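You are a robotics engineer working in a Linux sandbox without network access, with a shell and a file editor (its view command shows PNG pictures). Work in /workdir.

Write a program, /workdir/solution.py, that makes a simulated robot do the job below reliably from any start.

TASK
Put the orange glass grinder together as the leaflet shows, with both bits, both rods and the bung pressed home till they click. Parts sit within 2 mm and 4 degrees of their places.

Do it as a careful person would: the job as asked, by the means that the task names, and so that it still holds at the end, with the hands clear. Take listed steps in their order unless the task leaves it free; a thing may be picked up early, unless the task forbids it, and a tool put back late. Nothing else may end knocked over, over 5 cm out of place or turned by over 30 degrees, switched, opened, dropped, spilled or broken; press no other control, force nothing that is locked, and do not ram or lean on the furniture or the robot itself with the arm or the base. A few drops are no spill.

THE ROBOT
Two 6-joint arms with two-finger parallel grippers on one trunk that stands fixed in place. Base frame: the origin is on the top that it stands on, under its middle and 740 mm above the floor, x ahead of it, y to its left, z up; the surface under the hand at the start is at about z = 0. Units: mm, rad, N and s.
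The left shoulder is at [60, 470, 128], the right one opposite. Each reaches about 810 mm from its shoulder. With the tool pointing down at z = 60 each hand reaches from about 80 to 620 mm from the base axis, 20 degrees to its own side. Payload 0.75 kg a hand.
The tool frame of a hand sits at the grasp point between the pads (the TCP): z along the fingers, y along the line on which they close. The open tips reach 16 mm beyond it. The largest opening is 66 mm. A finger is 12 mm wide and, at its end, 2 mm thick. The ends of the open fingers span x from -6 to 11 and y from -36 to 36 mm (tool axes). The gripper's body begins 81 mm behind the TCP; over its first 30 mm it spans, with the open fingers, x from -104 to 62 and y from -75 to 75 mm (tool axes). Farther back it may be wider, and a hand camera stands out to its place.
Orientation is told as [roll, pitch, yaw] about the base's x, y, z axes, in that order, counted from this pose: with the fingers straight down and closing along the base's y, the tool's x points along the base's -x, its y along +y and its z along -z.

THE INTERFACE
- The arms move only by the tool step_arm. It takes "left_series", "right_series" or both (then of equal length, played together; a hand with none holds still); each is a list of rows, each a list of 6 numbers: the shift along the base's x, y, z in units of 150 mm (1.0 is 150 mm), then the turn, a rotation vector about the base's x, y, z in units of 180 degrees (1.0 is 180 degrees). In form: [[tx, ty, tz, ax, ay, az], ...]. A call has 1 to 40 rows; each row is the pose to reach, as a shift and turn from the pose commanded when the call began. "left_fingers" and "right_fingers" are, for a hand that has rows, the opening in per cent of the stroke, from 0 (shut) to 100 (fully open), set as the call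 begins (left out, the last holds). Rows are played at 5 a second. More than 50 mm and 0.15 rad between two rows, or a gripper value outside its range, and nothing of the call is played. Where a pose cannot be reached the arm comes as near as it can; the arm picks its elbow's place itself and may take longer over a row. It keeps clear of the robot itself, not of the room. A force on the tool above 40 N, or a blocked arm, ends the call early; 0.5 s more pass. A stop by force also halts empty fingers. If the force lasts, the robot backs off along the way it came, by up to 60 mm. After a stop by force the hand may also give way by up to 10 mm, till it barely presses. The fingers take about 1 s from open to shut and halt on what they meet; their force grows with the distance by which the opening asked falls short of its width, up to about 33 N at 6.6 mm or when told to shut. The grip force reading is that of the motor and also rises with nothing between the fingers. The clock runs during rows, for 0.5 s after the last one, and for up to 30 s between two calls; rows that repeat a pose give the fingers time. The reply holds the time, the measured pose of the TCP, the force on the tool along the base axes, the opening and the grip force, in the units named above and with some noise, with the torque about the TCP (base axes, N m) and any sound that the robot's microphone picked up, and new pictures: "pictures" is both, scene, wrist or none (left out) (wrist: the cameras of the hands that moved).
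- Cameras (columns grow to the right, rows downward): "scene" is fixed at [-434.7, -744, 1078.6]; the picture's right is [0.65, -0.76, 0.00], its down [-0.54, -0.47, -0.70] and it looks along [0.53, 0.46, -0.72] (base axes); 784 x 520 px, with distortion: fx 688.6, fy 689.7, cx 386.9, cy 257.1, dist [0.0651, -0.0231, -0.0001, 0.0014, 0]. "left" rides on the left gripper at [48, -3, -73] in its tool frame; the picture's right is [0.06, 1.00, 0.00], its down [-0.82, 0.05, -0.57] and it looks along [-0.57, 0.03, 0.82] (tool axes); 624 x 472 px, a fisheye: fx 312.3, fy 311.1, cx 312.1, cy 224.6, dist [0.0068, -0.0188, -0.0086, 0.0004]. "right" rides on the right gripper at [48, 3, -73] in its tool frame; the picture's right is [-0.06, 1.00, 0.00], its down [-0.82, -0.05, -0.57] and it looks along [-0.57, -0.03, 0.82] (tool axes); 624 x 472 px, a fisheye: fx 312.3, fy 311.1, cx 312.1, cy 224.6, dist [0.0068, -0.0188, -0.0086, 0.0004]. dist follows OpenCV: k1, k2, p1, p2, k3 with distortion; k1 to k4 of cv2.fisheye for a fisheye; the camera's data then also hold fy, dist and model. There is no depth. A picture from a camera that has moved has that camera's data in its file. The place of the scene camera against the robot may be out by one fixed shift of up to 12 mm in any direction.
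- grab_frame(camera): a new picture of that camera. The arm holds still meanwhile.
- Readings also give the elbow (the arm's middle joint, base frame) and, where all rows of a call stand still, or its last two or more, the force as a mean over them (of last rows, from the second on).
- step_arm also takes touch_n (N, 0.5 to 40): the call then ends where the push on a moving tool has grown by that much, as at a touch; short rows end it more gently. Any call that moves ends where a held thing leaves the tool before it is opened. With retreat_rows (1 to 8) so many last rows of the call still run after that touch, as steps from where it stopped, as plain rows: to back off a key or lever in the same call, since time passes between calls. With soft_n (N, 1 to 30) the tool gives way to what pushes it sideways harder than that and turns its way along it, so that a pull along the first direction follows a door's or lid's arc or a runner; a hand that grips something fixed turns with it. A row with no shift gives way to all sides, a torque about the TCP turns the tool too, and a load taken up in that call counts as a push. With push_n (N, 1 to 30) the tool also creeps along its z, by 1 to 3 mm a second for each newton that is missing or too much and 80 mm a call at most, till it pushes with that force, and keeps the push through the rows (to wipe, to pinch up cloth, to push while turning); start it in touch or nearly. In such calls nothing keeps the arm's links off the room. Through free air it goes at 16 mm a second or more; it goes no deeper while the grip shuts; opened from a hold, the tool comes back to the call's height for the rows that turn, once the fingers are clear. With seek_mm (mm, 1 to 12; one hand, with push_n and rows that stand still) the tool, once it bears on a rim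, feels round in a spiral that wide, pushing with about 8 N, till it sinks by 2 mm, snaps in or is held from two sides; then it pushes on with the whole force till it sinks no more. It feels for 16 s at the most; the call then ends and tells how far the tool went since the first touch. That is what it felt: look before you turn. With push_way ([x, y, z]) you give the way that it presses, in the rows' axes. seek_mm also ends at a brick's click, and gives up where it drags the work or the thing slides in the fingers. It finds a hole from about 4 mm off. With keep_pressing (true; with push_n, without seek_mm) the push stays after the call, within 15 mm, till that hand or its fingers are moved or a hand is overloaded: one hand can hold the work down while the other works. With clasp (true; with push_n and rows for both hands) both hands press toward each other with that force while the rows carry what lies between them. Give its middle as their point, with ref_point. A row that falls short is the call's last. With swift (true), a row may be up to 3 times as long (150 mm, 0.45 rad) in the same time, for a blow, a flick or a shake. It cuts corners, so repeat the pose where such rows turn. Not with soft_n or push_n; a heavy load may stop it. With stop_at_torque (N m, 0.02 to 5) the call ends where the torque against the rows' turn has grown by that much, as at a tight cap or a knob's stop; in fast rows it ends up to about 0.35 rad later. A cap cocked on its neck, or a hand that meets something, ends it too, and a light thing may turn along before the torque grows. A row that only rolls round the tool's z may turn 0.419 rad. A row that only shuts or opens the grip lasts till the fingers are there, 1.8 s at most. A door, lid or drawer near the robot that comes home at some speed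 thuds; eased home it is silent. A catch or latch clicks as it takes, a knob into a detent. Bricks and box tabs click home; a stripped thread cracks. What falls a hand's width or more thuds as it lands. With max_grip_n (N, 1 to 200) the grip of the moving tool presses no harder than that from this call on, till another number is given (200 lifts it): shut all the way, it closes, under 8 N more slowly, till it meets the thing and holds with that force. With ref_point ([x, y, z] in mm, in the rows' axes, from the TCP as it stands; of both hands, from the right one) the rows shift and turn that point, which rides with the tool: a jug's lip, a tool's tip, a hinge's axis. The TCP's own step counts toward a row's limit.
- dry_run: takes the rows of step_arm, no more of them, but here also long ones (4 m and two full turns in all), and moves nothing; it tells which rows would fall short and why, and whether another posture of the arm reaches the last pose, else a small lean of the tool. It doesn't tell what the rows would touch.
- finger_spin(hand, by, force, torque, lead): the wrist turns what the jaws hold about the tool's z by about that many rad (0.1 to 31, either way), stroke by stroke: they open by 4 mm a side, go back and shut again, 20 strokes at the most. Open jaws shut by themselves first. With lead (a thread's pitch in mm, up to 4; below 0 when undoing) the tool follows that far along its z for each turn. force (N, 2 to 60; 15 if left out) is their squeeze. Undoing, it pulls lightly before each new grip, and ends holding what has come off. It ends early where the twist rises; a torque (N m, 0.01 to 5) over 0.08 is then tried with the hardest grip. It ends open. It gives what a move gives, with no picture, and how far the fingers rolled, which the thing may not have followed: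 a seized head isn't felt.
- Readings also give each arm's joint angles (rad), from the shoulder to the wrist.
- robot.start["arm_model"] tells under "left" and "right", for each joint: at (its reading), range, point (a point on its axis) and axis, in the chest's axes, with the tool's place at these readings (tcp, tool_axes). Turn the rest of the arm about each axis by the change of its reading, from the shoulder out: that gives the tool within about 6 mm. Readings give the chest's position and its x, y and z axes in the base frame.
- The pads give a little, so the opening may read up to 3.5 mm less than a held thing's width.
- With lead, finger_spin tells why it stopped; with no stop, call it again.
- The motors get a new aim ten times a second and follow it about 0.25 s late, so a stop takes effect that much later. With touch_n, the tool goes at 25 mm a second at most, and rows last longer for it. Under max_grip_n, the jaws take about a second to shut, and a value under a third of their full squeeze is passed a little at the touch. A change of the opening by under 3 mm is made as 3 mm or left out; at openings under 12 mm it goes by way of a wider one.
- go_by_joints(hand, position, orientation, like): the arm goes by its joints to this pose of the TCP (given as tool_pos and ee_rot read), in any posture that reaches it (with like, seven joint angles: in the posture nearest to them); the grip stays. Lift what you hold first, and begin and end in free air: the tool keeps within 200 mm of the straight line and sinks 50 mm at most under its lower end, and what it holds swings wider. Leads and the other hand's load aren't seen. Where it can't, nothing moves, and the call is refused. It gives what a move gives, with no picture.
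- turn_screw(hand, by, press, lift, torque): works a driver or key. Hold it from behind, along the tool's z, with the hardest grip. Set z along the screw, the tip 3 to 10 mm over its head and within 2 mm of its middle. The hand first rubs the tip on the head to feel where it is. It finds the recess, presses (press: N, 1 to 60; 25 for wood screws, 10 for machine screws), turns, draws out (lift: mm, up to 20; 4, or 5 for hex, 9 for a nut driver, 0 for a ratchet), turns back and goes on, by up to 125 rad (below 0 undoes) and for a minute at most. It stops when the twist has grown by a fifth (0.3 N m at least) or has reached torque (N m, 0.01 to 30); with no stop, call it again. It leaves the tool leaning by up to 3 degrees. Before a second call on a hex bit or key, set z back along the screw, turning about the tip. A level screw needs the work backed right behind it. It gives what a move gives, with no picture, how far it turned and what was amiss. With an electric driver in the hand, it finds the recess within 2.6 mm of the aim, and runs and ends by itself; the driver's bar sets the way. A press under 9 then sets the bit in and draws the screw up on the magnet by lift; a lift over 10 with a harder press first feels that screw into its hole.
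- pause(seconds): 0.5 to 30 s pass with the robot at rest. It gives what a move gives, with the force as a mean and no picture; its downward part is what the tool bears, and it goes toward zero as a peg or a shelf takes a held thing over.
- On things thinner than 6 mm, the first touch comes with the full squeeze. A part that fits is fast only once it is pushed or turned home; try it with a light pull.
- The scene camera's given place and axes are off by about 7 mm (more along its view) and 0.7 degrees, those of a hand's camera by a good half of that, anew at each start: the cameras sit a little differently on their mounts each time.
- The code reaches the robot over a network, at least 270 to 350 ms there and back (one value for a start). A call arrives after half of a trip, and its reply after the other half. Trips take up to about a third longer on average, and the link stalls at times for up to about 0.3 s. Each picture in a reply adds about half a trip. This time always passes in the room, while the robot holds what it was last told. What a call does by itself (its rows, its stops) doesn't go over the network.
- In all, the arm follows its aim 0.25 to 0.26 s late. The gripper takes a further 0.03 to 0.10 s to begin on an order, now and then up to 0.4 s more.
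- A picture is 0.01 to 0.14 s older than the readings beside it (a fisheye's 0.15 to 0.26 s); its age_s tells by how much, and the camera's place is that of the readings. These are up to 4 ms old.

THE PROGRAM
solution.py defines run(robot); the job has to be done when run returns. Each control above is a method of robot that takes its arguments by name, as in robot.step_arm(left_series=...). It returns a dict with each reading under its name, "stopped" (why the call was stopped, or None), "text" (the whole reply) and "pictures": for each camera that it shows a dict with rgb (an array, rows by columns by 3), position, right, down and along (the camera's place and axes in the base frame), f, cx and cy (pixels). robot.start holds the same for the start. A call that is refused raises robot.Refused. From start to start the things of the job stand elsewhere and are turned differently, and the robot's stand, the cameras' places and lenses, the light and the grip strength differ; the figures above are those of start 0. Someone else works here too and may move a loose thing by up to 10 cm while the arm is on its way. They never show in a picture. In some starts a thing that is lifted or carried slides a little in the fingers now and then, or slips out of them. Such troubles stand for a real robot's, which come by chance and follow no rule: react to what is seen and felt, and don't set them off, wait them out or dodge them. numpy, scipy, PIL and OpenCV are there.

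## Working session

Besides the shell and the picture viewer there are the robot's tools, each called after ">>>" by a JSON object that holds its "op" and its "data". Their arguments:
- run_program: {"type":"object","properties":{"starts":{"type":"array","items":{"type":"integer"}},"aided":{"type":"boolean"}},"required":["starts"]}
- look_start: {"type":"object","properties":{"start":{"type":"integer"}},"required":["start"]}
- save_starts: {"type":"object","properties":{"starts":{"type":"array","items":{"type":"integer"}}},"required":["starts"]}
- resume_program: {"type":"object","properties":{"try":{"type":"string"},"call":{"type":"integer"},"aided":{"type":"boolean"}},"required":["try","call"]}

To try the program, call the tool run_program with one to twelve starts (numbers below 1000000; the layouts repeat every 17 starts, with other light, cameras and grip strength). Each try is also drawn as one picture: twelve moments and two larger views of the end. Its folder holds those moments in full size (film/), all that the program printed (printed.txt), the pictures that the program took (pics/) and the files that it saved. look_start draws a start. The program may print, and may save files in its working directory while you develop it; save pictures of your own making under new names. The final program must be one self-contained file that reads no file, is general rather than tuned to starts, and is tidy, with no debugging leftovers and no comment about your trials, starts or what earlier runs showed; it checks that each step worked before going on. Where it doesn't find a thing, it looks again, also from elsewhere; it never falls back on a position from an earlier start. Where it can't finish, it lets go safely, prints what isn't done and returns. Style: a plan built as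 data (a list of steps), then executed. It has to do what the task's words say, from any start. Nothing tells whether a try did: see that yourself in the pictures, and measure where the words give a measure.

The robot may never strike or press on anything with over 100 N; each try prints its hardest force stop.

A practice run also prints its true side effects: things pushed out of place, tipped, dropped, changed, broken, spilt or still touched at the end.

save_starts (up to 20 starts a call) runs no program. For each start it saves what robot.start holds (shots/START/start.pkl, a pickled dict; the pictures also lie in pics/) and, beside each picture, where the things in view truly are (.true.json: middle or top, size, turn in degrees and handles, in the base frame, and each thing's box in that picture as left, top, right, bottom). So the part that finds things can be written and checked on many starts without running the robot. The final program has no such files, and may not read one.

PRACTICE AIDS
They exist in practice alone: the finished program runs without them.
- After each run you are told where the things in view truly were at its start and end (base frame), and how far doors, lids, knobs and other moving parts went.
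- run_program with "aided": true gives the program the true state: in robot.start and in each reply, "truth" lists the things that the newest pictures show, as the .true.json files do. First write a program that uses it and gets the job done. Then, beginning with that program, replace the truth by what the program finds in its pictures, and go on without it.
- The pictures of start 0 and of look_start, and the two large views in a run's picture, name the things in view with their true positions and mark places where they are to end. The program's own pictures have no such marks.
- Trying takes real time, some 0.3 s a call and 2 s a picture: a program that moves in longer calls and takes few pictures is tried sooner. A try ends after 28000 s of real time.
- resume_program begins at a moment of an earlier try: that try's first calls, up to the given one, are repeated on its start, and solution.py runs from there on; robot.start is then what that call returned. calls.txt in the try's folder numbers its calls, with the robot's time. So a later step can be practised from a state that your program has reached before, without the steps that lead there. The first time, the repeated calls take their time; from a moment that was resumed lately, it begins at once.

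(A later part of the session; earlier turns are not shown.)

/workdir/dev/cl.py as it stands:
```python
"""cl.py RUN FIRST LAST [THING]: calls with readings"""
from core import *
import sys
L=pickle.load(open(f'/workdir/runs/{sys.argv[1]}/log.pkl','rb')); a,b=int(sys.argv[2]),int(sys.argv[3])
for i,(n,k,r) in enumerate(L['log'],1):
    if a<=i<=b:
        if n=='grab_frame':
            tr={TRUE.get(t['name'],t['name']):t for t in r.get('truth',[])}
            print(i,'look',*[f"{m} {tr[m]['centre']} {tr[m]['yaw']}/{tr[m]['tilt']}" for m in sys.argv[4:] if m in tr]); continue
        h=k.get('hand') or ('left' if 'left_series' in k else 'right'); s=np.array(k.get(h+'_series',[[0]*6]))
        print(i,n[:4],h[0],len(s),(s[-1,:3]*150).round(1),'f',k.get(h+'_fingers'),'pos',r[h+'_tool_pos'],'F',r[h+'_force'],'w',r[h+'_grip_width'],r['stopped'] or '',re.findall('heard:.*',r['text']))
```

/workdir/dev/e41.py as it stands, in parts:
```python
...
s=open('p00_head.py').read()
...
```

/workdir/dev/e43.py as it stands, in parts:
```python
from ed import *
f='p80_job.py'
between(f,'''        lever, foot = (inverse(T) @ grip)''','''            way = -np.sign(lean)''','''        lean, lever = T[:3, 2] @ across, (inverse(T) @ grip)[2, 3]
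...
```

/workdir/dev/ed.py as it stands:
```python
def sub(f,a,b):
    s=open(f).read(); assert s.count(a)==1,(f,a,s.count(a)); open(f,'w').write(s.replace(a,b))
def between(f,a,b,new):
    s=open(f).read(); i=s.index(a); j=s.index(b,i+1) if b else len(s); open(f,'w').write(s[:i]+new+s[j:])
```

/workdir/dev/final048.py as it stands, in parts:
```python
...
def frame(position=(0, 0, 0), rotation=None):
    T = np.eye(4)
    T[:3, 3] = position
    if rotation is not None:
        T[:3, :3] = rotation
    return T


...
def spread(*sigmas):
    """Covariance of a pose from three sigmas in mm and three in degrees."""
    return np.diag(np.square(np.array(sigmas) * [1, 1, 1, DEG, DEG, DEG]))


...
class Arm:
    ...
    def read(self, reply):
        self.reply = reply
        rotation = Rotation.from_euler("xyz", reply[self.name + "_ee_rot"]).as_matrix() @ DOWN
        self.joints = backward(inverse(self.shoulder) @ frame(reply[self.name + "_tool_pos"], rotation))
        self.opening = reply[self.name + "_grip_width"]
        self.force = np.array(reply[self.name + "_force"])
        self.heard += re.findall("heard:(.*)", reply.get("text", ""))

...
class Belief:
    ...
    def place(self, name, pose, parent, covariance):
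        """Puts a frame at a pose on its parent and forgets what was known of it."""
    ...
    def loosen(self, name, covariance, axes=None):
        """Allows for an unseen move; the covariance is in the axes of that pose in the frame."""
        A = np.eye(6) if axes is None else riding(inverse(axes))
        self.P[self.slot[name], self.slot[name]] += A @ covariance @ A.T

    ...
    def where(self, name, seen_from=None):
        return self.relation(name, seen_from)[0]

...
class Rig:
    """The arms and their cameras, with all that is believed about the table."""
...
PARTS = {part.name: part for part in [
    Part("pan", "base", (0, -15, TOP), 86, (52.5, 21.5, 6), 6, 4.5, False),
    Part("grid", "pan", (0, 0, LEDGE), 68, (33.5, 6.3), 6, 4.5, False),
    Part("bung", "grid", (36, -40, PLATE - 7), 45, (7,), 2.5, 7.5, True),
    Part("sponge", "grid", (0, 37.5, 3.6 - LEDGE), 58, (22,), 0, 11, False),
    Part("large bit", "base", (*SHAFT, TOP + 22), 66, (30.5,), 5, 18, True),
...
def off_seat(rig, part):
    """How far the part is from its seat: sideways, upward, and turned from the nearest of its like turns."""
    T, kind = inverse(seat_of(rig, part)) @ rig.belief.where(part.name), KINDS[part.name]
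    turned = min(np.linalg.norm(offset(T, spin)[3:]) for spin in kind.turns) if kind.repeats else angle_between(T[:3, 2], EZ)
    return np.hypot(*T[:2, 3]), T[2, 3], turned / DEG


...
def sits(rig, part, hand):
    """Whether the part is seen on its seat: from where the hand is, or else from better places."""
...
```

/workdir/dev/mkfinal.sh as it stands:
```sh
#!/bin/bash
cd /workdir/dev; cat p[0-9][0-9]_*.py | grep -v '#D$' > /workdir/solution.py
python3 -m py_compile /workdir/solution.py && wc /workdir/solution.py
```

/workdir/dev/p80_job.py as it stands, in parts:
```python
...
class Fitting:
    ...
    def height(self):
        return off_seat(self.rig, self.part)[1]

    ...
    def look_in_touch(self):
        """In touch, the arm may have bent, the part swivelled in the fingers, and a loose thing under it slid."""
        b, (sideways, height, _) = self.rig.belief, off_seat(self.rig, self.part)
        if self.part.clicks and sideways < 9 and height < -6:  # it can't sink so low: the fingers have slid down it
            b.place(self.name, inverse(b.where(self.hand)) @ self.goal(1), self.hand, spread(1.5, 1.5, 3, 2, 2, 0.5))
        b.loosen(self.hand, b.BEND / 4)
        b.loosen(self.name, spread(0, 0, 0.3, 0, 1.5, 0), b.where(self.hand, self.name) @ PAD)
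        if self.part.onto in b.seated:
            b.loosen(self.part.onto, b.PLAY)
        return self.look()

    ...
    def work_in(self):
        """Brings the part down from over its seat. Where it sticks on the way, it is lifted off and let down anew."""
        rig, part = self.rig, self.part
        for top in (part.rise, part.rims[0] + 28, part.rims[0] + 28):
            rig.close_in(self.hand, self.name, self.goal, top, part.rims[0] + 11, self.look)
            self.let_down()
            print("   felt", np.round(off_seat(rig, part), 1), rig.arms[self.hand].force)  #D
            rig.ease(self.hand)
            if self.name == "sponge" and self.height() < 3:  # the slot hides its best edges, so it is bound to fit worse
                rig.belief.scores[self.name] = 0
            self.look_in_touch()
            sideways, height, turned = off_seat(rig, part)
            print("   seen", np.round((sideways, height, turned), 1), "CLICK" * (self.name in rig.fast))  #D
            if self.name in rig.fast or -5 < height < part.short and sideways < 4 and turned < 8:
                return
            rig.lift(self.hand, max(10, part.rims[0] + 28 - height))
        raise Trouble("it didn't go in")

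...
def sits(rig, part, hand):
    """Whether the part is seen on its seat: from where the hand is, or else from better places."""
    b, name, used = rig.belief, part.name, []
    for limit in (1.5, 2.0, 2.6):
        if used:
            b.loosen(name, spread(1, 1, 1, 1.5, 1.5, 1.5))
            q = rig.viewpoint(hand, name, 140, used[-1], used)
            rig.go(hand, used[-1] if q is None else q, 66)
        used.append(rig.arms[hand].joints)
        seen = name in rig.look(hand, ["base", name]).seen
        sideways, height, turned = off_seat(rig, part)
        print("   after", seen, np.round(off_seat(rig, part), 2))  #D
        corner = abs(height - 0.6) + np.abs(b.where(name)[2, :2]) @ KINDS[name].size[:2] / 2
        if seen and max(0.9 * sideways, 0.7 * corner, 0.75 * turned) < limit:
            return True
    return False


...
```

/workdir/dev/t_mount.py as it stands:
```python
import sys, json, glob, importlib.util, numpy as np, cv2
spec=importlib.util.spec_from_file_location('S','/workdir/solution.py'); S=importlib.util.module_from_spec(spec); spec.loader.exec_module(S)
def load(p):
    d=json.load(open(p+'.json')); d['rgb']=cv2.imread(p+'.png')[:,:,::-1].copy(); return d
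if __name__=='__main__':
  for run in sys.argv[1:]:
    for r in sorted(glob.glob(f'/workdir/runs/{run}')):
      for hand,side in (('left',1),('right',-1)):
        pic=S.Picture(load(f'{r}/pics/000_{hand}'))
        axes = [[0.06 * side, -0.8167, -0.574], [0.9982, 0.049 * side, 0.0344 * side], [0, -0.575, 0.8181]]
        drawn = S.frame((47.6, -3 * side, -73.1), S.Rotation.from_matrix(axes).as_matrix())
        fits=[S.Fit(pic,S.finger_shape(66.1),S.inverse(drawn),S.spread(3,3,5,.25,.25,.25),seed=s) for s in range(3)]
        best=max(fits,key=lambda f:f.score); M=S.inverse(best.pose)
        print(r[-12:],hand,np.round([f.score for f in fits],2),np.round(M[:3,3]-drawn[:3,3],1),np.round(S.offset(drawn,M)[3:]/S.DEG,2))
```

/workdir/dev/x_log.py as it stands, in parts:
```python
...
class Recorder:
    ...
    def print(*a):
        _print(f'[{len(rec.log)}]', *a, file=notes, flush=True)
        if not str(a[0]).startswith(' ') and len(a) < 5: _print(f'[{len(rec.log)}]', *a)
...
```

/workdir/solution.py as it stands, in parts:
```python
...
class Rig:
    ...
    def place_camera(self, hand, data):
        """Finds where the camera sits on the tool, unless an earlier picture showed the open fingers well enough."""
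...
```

View /workdir/tmp/a.png

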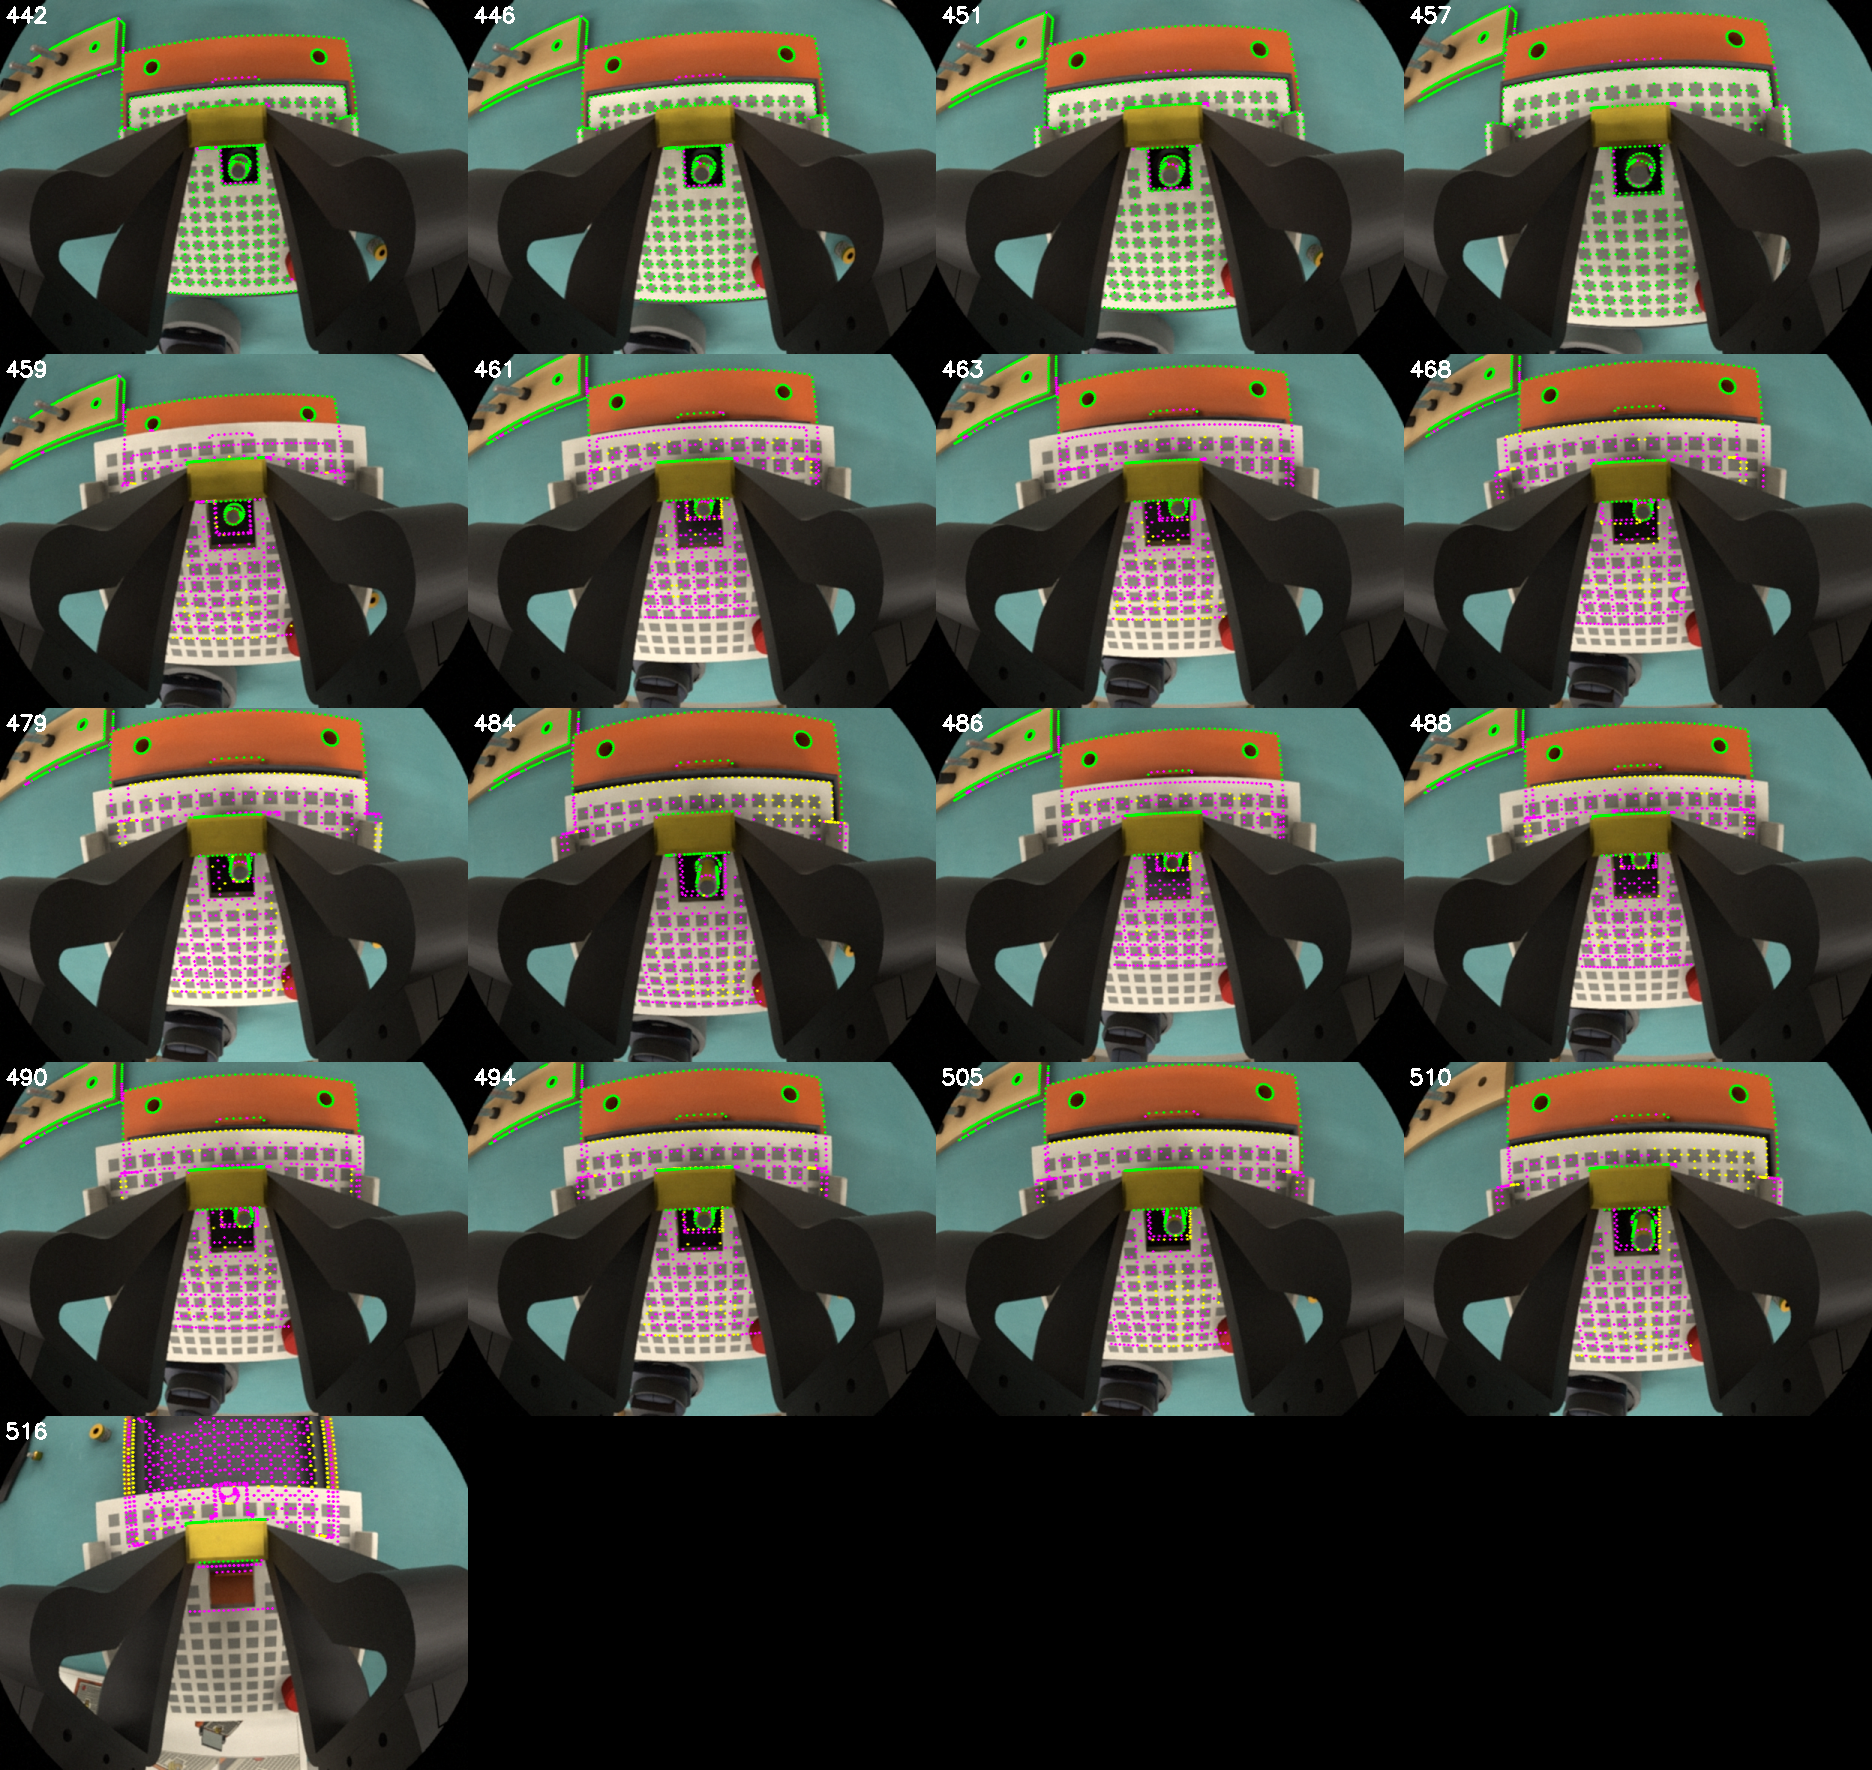

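```bash
cd /workdir/dev; export OMP_NUM_THREADS=1; awk -F'[][]' '$2>=742 && $2<=895' ../runs/049_start322/notes.txt | grep -v only | cut -c1-110; python cl.py 049_start322 776 816 "large bit" sponge grid | cut -c1-175
cd ../runs; for r in 04[0-9]_*; do [ -f $r/notes.txt ] && awk -v r=$r '/\] sponge (left|right)/{f=1; t=$6} /\] (large bit|grid) (left|right)/{f=0} f&&/(felt|seen \[)/{gsub(/  +/," "); s=s" | "substr($0,index($0," ")+1,24)} END{print r, "tilt", t, s}' $r/notes.txt; done | cut -c1-200
```

```text
[742]    off middle [-1.22  0.1   0.27  0.05  0.02  0.12] 1.29
[744] large bit right -0.18 tilt -15 at [ 0.  0. 13.] w 19 False
[750]    close right [25.48  1.47  0.14  0.37]
[761]    grasp [ 0.39 -1.54  0.29]
[771]    close large bit [14.75  0.66  1.37  0.29]
[776]    rim 30.5 [0.28 2.16 0.08]
[784]    felt [0.3 8.  0.4] [ 0.2  0.5 10.9]
[786]    seen [0.2 7.8 0.4] 
[788]    circle 1.3 4 [0.1 7.4 0.4] [ 0.3 -4.5 -3.7]  
[790]    circle 1.3 4 [0.1 7.4 0.4] [1.  2.6 8.9]  
[792]    circle 1.3 4 [0.  6.9 0.4] [ 1.6  2.8 12. ]  
[794]    circle 1.3 4 [0.1 5.9 0.4] [ 0.6 -0.6 12.9]  
[796]    circle 1.3 4 [0.  4.4 0.5] [-0.9 -4.7 13.4]  
[798]    circle 1.3 4 [0.1 4.1 0.9] [ 1.8  5.1 24.3]  
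[800]    circle 1.3 4 [0.1 3.8 1.6] [ 1.4  4.9 25.7]  
[802]    circle 1.3 4 [0.1 4.2 1.8] [ 1.2  3.1 24.6]  
[804]    circle 1.3 4 [0.1 4.  1.8] [ 2.1  5.8 31.4]  
[806]    circle 1.3 0 [0.1 4.1 2. ] [ 0.7 -1.4 29.3]  
[808]    circle 1.3 0 [0.1 4.1 2.1] [ 2.5  3.3 31.6]  
[810]    circle 1.3 0 [0.1 4.1 1.9] [ 2.   9.1 36.7]  
[812]    circle 1.3 0 [0.2 4.1 1.9] [0.5 1.9 5.4]  stopped in row 11 (right hand): the force on the tool passe
[814] large bit: it didn't click
[822]    close large bit [21.23  1.45  0.66  0.46]
[832] large bit left 0.12 tilt -22 at [ 0.  0. 16.] w 19 False
[838]    close left [24.29  0.98 -0.61  0.24]
[846]    grasp [0.56 0.31 0.03]
[856]    close large bit [16.64  1.08  4.72  0.64]
[867]    rim 30.5 [0.34 2.07 1.09]
[875]    felt [0.2 8.8 1.5] [  2.1 -13.9   8.7]
[877]    seen [0.4 8.6 1.6] 
[879]    circle 1.3 4 [0.3 8.5 1.5] [  2.7 -12.1   8.1]  
[881]    circle 1.3 4 [0.3 8.3 1.5] [-0.3  0.2  5.3]  
[883]    circle 1.3 4 [0.3 6.4 1.3] [ 1.3 -0.3  6.8]  
[885]    circle 1.3 4 [0.2 5.7 1.4] [ 0.8  6.  12.6]  
[887]    circle 1.3 4 [0.2 0.3 1.1] [ 1.9 -3.2 15. ] CLICK 
[889]    circle 1.3 4 [ 0.5 -0.1  0.9] [ 2.2 -4.5 21.9] CLICK 
[893]    after True [0.24 0.35 1.05]
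776 step r 2 [-0.2  0.6 -1.3] f None pos [212.8, -43.1, 148.5] F [0.6, 2.0, 3.8] w 16.8  []
777 step r 2 [-0.2  0.  -2.5] f None pos [212.6, -43.1, 146.8] F [-0.5, 2.6, 4.0] w 16.8  []
778 step r 2 [-0.1  0.  -2.5] f None pos [212.3, -43.6, 144.6] F [0.6, 3.2, 4.0] w 16.8  []
779 step r 2 [ 0.1  0.4 -2.3] f None pos [212.3, -42.9, 143.2] F [0.4, 1.6, 3.3] w 16.8  []
780 look large bit [215.0, -45.0, 132.0] 56.0/0 sponge [233.0, -42.0, 99.0] -86.0/0 grid [195.0, -45.0, 103.0] -86.0/0
781 step r 2 [-0.   0.1 -7. ] f None pos [212.2, -42.7, 136.5] F [0.7, 1.9, 4.3] w 16.8  []
782 step r 2 [-0.   0.1 -7. ] f None pos [212.2, -43.2, 130.5] F [-0.2, 0.2, 6.7] w 16.8  []
783 step r 2 [-0.   0.  -5.7] f None pos [212.1, -43.2, 125.8] F [0.0, 0.8, 7.9] w 16.8  []
784 step r 2 [-0.   0.  -4.5] f None pos [212.0, -43.1, 123.8] F [0.2, 0.5, 10.9] w 16.8  []
785 go_b r 1 [0 0 0] f None pos [212.0, -43.2, 123.8] F [-0.8, -6.8, -6.8] w 16.8  []
786 look large bit [215.0, -46.0, 113.0] 56.0/0 sponge [233.0, -42.0, 99.0] -86.0/0 grid [195.0, -45.0, 103.0] -86.0/0
787 step r 11 [-0.7 -0.8 -6.3] f None pos [212.0, -43.2, 123.5] F [0.3, -4.5, -3.7] w 16.8  []
788 look large bit [215.0, -46.0, 112.0] 56.0/0 sponge [233.0, -42.0, 99.0] -86.0/0 grid [195.0, -45.0, 103.0] -86.0/0
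789 step r 11 [-0.7 -0.9 -5.7] f None pos [212.0, -43.2, 123.4] F [1.0, 2.6, 8.9] w 16.8  []
790 look large bit [215.0, -45.0, 112.0] 56.0/0 sponge [233.0, -42.0, 99.0] -86.0/0 grid [195.0, -45.0, 103.0] -86.0/0
791 step r 11 [-0.7 -1.  -5.4] f None pos [212.0, -43.5, 123.0] F [1.6, 2.8, 12.0] w 16.8  []
792 look large bit [215.0, -46.0, 112.0] 56.0/0 sponge [233.0, -42.0, 99.0] -86.0/0 grid [195.0, -45.0, 103.0] -86.0/0
793 step r 11 [-0.8 -1.  -5.7] f None pos [212.1, -43.3, 121.6] F [0.6, -0.6, 12.9] w 16.8  []
794 look large bit [215.0, -46.0, 111.0] 56.0/0 sponge [233.0, -42.0, 99.0] -86.0/0 grid [195.0, -45.0, 103.0] -86.0/0
795 step r 11 [-0.8 -1.1 -6.2] f None pos [212.1, -43.4, 120.2] F [-0.9, -4.7, 13.4] w 16.8  []
796 look large bit [215.0, -45.0, 109.0] 56.0/0 sponge [233.0, -42.0, 99.0] -86.0/0 grid [195.0, -45.0, 102.0] -86.0/0
797 step r 11 [-0.8 -1.2 -6.7] f None pos [212.0, -43.1, 119.6] F [1.8, 5.1, 24.3] w 16.8  []
798 look large bit [215.0, -45.0, 109.0] 56.0/1 sponge [233.0, -42.0, 99.0] -86.0/0 grid [195.0, -45.0, 102.0] -86.0/0
799 step r 11 [-0.8 -1.3 -5.4] f None pos [211.8, -43.2, 117.9] F [1.4, 4.9, 25.7] w 16.8  []
800 look large bit [215.0, -45.0, 109.0] 56.0/1 sponge [233.0, -42.0, 99.0] -86.0/0 grid [195.0, -46.0, 102.0] -86.0/0
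801 step r 11 [-0.8 -1.3 -5.5] f None pos [211.9, -43.3, 116.0] F [1.2, 3.1, 24.6] w 16.8  []
802 look large bit [215.0, -45.0, 109.0] 56.0/2 sponge [233.0, -42.0, 99.0] -86.0/0 grid [195.0, -46.0, 102.0] -86.0/0
803 step r 11 [-0.8 -1.4 -5.1] f None pos [211.8, -43.4, 115.0] F [2.1, 5.8, 31.4] w 16.8  []
804 look large bit [215.0, -45.0, 109.0] 56.0/2 sponge [233.0, -42.0, 99.0] -86.0/0 grid [195.0, -46.0, 102.0] -86.0/0
805 step r 11 [0. 0. 0.] f None pos [211.7, -43.4, 114.8] F [0.7, -1.4, 29.3] w 16.8  []
806 look large bit [215.0, -45.0, 109.0] 56.0/2 sponge [233.0, -42.0, 99.0] -86.0/0 grid [195.0, -46.0, 102.0] -86.0/0
807 step r 11 [0. 0. 0.] f None pos [211.7, -43.4, 114.7] F [2.5, 3.3, 31.6] w 16.8  []
808 look large bit [215.0, -45.0, 109.0] 57.0/2 sponge [233.0, -43.0, 99.0] -86.0/0 grid [195.0, -46.0, 102.0] -86.0/0
809 step r 11 [0. 0. 0.] f None pos [211.7, -43.4, 114.6] F [2.0, 9.1, 36.7] w 16.8  []
810 look large bit [215.0, -45.0, 109.0] 57.0/2 sponge [233.0, -43.0, 99.0] -86.0/0 grid [195.0, -46.0, 102.0] -86.0/0
811 step r 11 [0. 0. 0.] f None pos [211.8, -43.4, 114.7] F [0.5, 1.9, 5.4] w 16.8 stopped in row 11 (right hand): the force on the tool passed its limit at 40 N (the readings
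812 look large bit [215.0, -45.0, 109.0] 57.0/2 sponge [233.0, -43.0, 99.0] -86.0/0 grid [195.0, -46.0, 102.0] -86.0/0
813 go_b r 1 [0 0 0] f None pos [211.8, -43.4, 114.8] F [-0.7, -3.0, -4.0] w 16.8  []
814 step r 9 [-1.3 -1.9 51.5] f None pos [211.4, -44.3, 155.1] F [0.0, 1.1, -6.1] w 16.8  []
815 step r 3 [0. 0. 0.] f None pos [211.2, -44.3, 155.7] F [-0.1, 1.3, -6.3] w 16.8  []
816 step r 8 [-0.6 -1.8 29.8] f None pos [211.1, -44.3, 184.5] F [0.1, -0.5, -6.1] w 16.8  []
040_start2 tilt 0  | felt [ 0.5 -0.3 0.2] [1. | seen [0.6 0.2 0.3] 
040_start4 tilt  
040_start6 tilt -15  | felt [1.2 0.3 1.1] [ 5.5 | seen [0.3 0.2 0.8] 
040_start8 tilt -15  | felt [ 0.6 31.8 0.7] [ 7 | seen [ 0.8 30.7 0.8]  | felt [ 3.4 22.7 8. ] [ 9 | seen [ 3.5 22.9 8.4]  | felt [0.8 2.8 2.7] [ 5.7 | seen [ 6. 3.2 13.2]  | felt [1. 8.1 6.8] [-0.7  
040_start9 tilt  
041_start200 tilt 7  | felt [ 0.6 -0. 1.2] [ 3. | seen [ 1. -0. 1.5] 
041_start201 tilt 30  | felt [1.7 2.2 2.1] [ 3.1 | seen [0.8 2.9 2. ] 
041_start202 tilt -7  | felt [0.7 0. 0.1] [ 2.4  | seen [0.3 0.4 0.9] 
041_start203 tilt 30  | felt [ 1.1 21.5 1.1] [ 0 | seen [ 0.6 20.4 1.4]  | felt [1.4 2. 0.9] [-1.2  | seen [0.1 8.3 0.5] 
041_start204 tilt 0  | felt [ 1. -0.2 0.4] [ 3. | seen [ 0.8 -0.2 0.9] 
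041_start205 tilt 0  | felt [0.3 0.1 1.3] [ 0.7 | seen [ 0.4 -0.1 1. ] 
041_start206 tilt 0  | felt [ 0.5 -0.6 0.9] [ 1 | seen [0.4 0.1 0.7] 
041_start207 tilt -7  | felt [ 0.6 -0.5 0.7] [ 1 | seen [ 0.6 -0.3 1.5] 
041_start208 tilt 7  | felt [ 0.6 -0.3 0.4] [ 2 | seen [ 7.7 -2.3 12.4]  | felt [ 1.2 -1. 2.1] [2.5 | seen [3.6 0.8 5. ] 
041_start209 tilt 0  | felt [ 0.7 -0.7 1. ] [-0 | seen [ 0.8 -0.4 0.8] 
041_start210 tilt 0  | felt [ 0.9 20.8 0.2] [ 2 | seen [ 0.8 20.5 0.5]  | felt [ 1.4 -0.2 0.2] [ 1 | seen [0.7 0.1 1. ] 
041_start211 tilt 0  | felt [ 1.7 -0.7 1.8] [ 6 | seen [ 0.4 -0.1 1.3] 
042_start212 tilt -22  | felt [ 0.6 -0.1 1.7] [ 6 | seen [0.2 0. 1.5] 
042_start213 tilt 0  | felt [ 1.7 -0.3 1.9] [ 5 | seen [ 7.6 -1.4 13.3]  | felt [ 1.4 -0.5 2.5] [ 3 | seen [ 7.4 -1.9 13.4]  | felt [ 1.5 -1.1 2.9] [ 4 | seen [ 7.2 -3. 13. ]  | felt [ 0.2 -0.9 0.8] [
042_start214 tilt 0  | felt [ 1.2 -0.5 2.1] [ 5 | seen [ 0.4 -0.1 0.3] 
042_start215 tilt 22  | felt [ 1.4 -0.7 0.9] [ 1 | seen [ 1. -0.3 0.7] 
042_start216 tilt 22  | felt [ 0.6 -0.5 2.1] [ 6 | seen [ 1.1 -0.3 2. ] 
042_start219 tilt -7  | felt [0.6 0.1 0.3] [0.8  | seen [0.5 0.1 0.3] 
042_start222 tilt 0  | felt [ 0.9 -0.1 1.1] [ 0 | seen [ 1.1 -0.2 1.2] 
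042_start224 tilt -7  | felt [ 1.1 -0.4 0.5] [ 0 | seen [ 0.6 -0.2 1. ] 
042_start226 tilt 0  | felt [ 0.9 -0.7 0.7] [ 1 | seen [ 0.9 -0.3 0.6] 
042_start228 tilt 0  | felt [0.9 0.5 2.1] [ 4.2 | seen [0.3 0.4 2. ] 
043_start14 tilt  
043_start16 tilt  
043_start204 tilt  
043_start212 tilt  
043_start222 tilt  
043_start228 tilt  
044_start14 tilt  
044_start204 tilt  
044_start222 tilt  
044_start228 tilt  
045_start14 tilt  
045_start204 tilt  
045_start222 tilt  
045_start228 tilt  
047_start213 tilt 7  | felt [ 1.4 -0.8 2.4] [2. | seen [ 1. -0.5 2.4] 
047_start230 tilt 7  | felt [ 1.2 -1.1 2.5] [4. | seen [ 1.3 -0.8 1.9] 
047_start231 tilt 0  | felt [ 1.3 -0.5 0.2] [ 2 | seen [0.6 0.1 1.4] 
047_start232 tilt 22  | felt [ 2.2 -1.9 1.2] [ 3 | seen [ 1. -1.3 1.5] 
047_start233 tilt 22  | felt [1.1 0.4 1.7] [ 6.5 | seen [0.9 0.1 1.7] 
047_start303 tilt 30  | felt [ 2. -1.1 1.7] [ 2. | seen [1.1 1.5 1.9] 
047_start305 tilt 30  | felt [ 1.7 -0.2 1. ] [ 0 | seen [ 0.7 -0.1 0.3] 
047_start310 tilt 7  | felt [ 1.1 -0.2 2.5] [2. | seen [ 1.2 -0. 2.6] 
049_start205 tilt 0  | felt [ 0.6 -0.5 0.9] [ 0 | seen [ 0.5 -0.4 0.6] 
049_start320 tilt 30  | felt [ 1.9 -0. 2. ] [ 0. | seen [1.5 3.9 1.9] 
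049_start322 tilt 0  | felt [ 5.5 5.5 10.8] [ 0 | seen [ 7.2 4.7 10.8]  | felt [2.9 9.2 0.7] [ 2.4 | seen [ 3.6 12.7 9.3]  | felt [ 3.8 10.2 0.8] [ 3 | seen [ 4.8 13.9 1.6]  | felt [ 0.4 -1.4 0.8] [0.
```

```bash
cd /workdir/dev; export OMP_NUM_THREADS=1; python - <<'E'
from ed import *
f='p80_job.py'
sub(f,'''            if self.name == "sponge" and self.height() < 3:  # the slot hides its best edges, so it is bound to fit worse
                rig.belief.scores[self.name] = 0
''','')
sub(f,'''        b.loosen(self.hand, b.BEND / 4)
''','''        if self.name == "sponge" and height < self.part.rims[0] - 2:  # the slot hides its best edges, so it fits worse
            b.scores[self.name] = 0
        b.loosen(self.hand, b.BEND / 4)
''')
sub(f,'''            if self.name in rig.fast or -5 < height < part.short and sideways < 4 and turned < 8:
''','''            leeway = 2 if self.name == "sponge" else 1  # drawn askew out of its slot, it would take the grid along
            if self.name in rig.fast or -5 < height < part.short and sideways < 4 * leeway and turned < 8 * leeway:
''')
sub(f,'''        if used:
            b.loosen(name, spread(1, 1, 1, 1.5, 1.5, 1.5))
''','''        if used:
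            if name in rig.fast:  # the click tells its depth better than a picture does
                b.place(name, frame(part.seat, b.where(name, part.onto)[:3, :3]), part.onto, spread(0, 0, 0, 1, 1, 0))
            b.loosen(name, spread(1, 1, 1, 1.5, 1.5, 1.5))
''')
E
cat > t_replay.py <<'E'
import sys,pickle,cv2,glob,builtins
src=''.join(open(f).read() for f in sorted(glob.glob('p[0-9][0-9]_*.py')))
G={'__name__':'S'}; exec(compile(src,'S','exec'),G)
L=pickle.load(open(f'/workdir/runs/{sys.argv[1]}/log.pkl','rb')); first,last=int(sys.argv[2]),int(sys.argv[3])
def unpack(r):
    r=dict(r); r['pictures']={k:{**d,'rgb':cv2.imdecode(d['rgb'],1)} for k,d in r['pictures'].items()}; return r
class R:
    class Refused(Exception): pass
    start=unpack(L['start']); i=0
    def __getattr__(s,name):
        def call(**k):
            if s.i>=last: sys.exit()
            j=s.i
            while L['log'][j][0]!=name and j<s.i+6: j+=1
            if L['log'][j][0]!=name: print('diverged at',s.i,name); sys.exit()
            if j!=s.i: print('skip',s.i,j)
            s.i=j+1; return unpack(L['log'][j][2])
        return call
r=R()
G['print']=lambda *a: r.i>=first and builtins.print(f'[{r.i}]',*a,flush=True)
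G['run'](r)
E
timeout 330 python t_replay.py 049_start322 405 458
```

```text
[410]    off middle [-0.09  0.03  0.23  0.06 -0.04 -0.11] 0.16
[412] sponge right 0.18 tilt 30 at [ 0.  0. 36.] w 26 False
[418]    close right [18.83  0.48 -0.26  0.23]
[430]    grasp [ 0.44 -1.29  0.59]
[442]    close sponge [14.41  1.62  0.09  0.25]
[447]    rim 22 [0.23 2.6  0.63]
[455]    felt [2.5 3.6 0.6] [ 0.6 -0.2 11.5]
[457]    seen [0.8 3.4 0.9] 
```

```bash
cd /workdir/dev; export OMP_NUM_THREADS=1; ./mkfinal.sh; cp ../solution.py final050.py; mkdir -p old50; cp p??_*.py old50/; awk 'length>125' ../solution.py | wc -l; grep -nE '#D|truth|pickle|open\(|\.save|imwrite' ../solution.py; python -m pyflakes ../solution.py 2>/dev/null; python - <<'E'
import pickle, types
from t_mount import *
L=pickle.load(open('/workdir/runs/049_start322/log.pkl','rb'))
def unpack(r):
    r=dict(r); r['pictures']={k:{**d,'rgb':cv2.imdecode(d['rgb'],1)} for k,d in r['pictures'].items()}; return r
robot=types.SimpleNamespace(start=unpack(L['start']),Refused=Exception)
rig=S.Rig(robot); b=rig.belief; print(b.scores)
b.place('base',S.frame((210,-46,0)),None,S.spread(1,1,1,1,1,1))
part=S.PARTS['second rod']; b.place(part.name,S.frame(np.add(part.seat,(2,0,6))),'base',S.spread(1,1,1,1,1,1))
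rig.go=lambda *a:None; rig.look=lambda h,w: types.SimpleNamespace(seen=w)
print(S.sits(rig,part,'left')); rig.fast.add(part.name); print(S.sits(rig,part,'left'), S.off_seat(rig,part))
b.scores['left camera']=0.3; rig.place_camera('left',robot.start['pictures']['left']); print(b.scores)
E
diff final048.py final050.py | head -90
```

```text
  2349  15214 119419 /workdir/solution.py
0
{'left camera': np.float64(0.9515678724661133), 'right camera': np.float64(0.8919721322870454)}
False
True (np.float64(0.0), np.float64(0.0), 0.0)
{'left camera': np.float64(0.9515678724661133), 'right camera': np.float64(0.8919721322870454)}
570c570
<     def __init__(self, picture, shape, guess, covariance, others=(), parent=None, slack=None, seed=0):
---
>     def __init__(self, picture, shape, guess, covariance, others=(), parent=None, slack=None):
584c584
<                 d = self.explore(o, covariance, doubt, np.random.default_rng(seed))
---
>                 d = self.explore(o, covariance, doubt, np.random.default_rng(0))
703,704c703,704
< def camera_mount(pictures, side, opening):
<     """Where the camera truly sits on the tool, from where its pictures show the fingers."""
---
> def finger_fit(picture, side, opening):
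>     """The tool as fitted to the fingers in a picture. The camera may sit a centimetre or so off its drawn place."""
707,709c707,710
<     fits = [Fit(picture, finger_shape(opening), inverse(drawn), spread(3, 3, 5, 0.25, 0.25, 0.25), seed=seed)
<             for picture in pictures for seed in range(3)]
<     return inverse(max(fits, key=lambda fit: fit.score).pose)
---
>     shape, covariance = finger_shape(opening), spread(3, 3, 5, 0.25, 0.25, 0.25)
>     shifts = itertools.product((0, -6, 6, -12, 12), (0, -5, 5), (0, -11, 11))
>     fits = [Fit(picture, shape, inverse(frame(shift) @ drawn), covariance) for shift in shifts]
>     return max(fits, key=lambda fit: fit.score)
1437,1439c1438,1449
<         for hand, arm in self.arms.items():
<             mount = camera_mount([Picture(robot.start["pictures"][hand])], arm.side, arm.opening)
<             self.belief.place(hand + " camera", mount, hand, spread(0.3, 0.3, 0.3, 0.2, 0.2, 0.2))
---
>         for hand in HANDS:
>             self.place_camera(hand, robot.start["pictures"][hand])
> 
>     def place_camera(self, hand, data):
>         """Finds where the camera sits on the tool, unless an earlier picture showed the open fingers well enough."""
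>         arm, camera = self.arms[hand], hand + " camera"
>         best = self.belief.scores.get(camera, -1)
>         if best < 0 or best < 0.8 and arm.opening > 60 and not self.grips:
>             fit = finger_fit(Picture(data), arm.side, arm.opening)
>             if fit.score > best:
>                 self.belief.place(camera, inverse(fit.pose), hand, spread(0.3, 0.3, 0.3, 0.2, 0.2, 0.2))
>                 self.belief.scores[camera] = fit.score
1576a1587
>         self.place_camera(hand, data)
2023a2035,2036
>         if self.name == "sponge" and height < self.part.rims[0] - 2:  # the slot hides its best edges, so it fits worse
>             b.scores[self.name] = 0
2067,2068d2079
<             if self.name == "sponge" and self.height() < 3:  # the slot hides its best edges, so it is bound to fit worse
<                 rig.belief.scores[self.name] = 0
2071c2082,2083
<             if self.name in rig.fast or -5 < height < part.short and sideways < 4 and turned < 8:
---
>             leeway = 2 if self.name == "sponge" else 1  # drawn askew out of its slot, it would take the grid along
>             if self.name in rig.fast or -5 < height < part.short and sideways < 4 * leeway and turned < 8 * leeway:
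2155a2168,2169
>             if name in rig.fast:  # the click tells its depth better than a picture does
>                 b.place(name, frame(part.seat, b.where(name, part.onto)[:3, :3]), part.onto, spread(0, 0, 0, 1, 1, 0))
```

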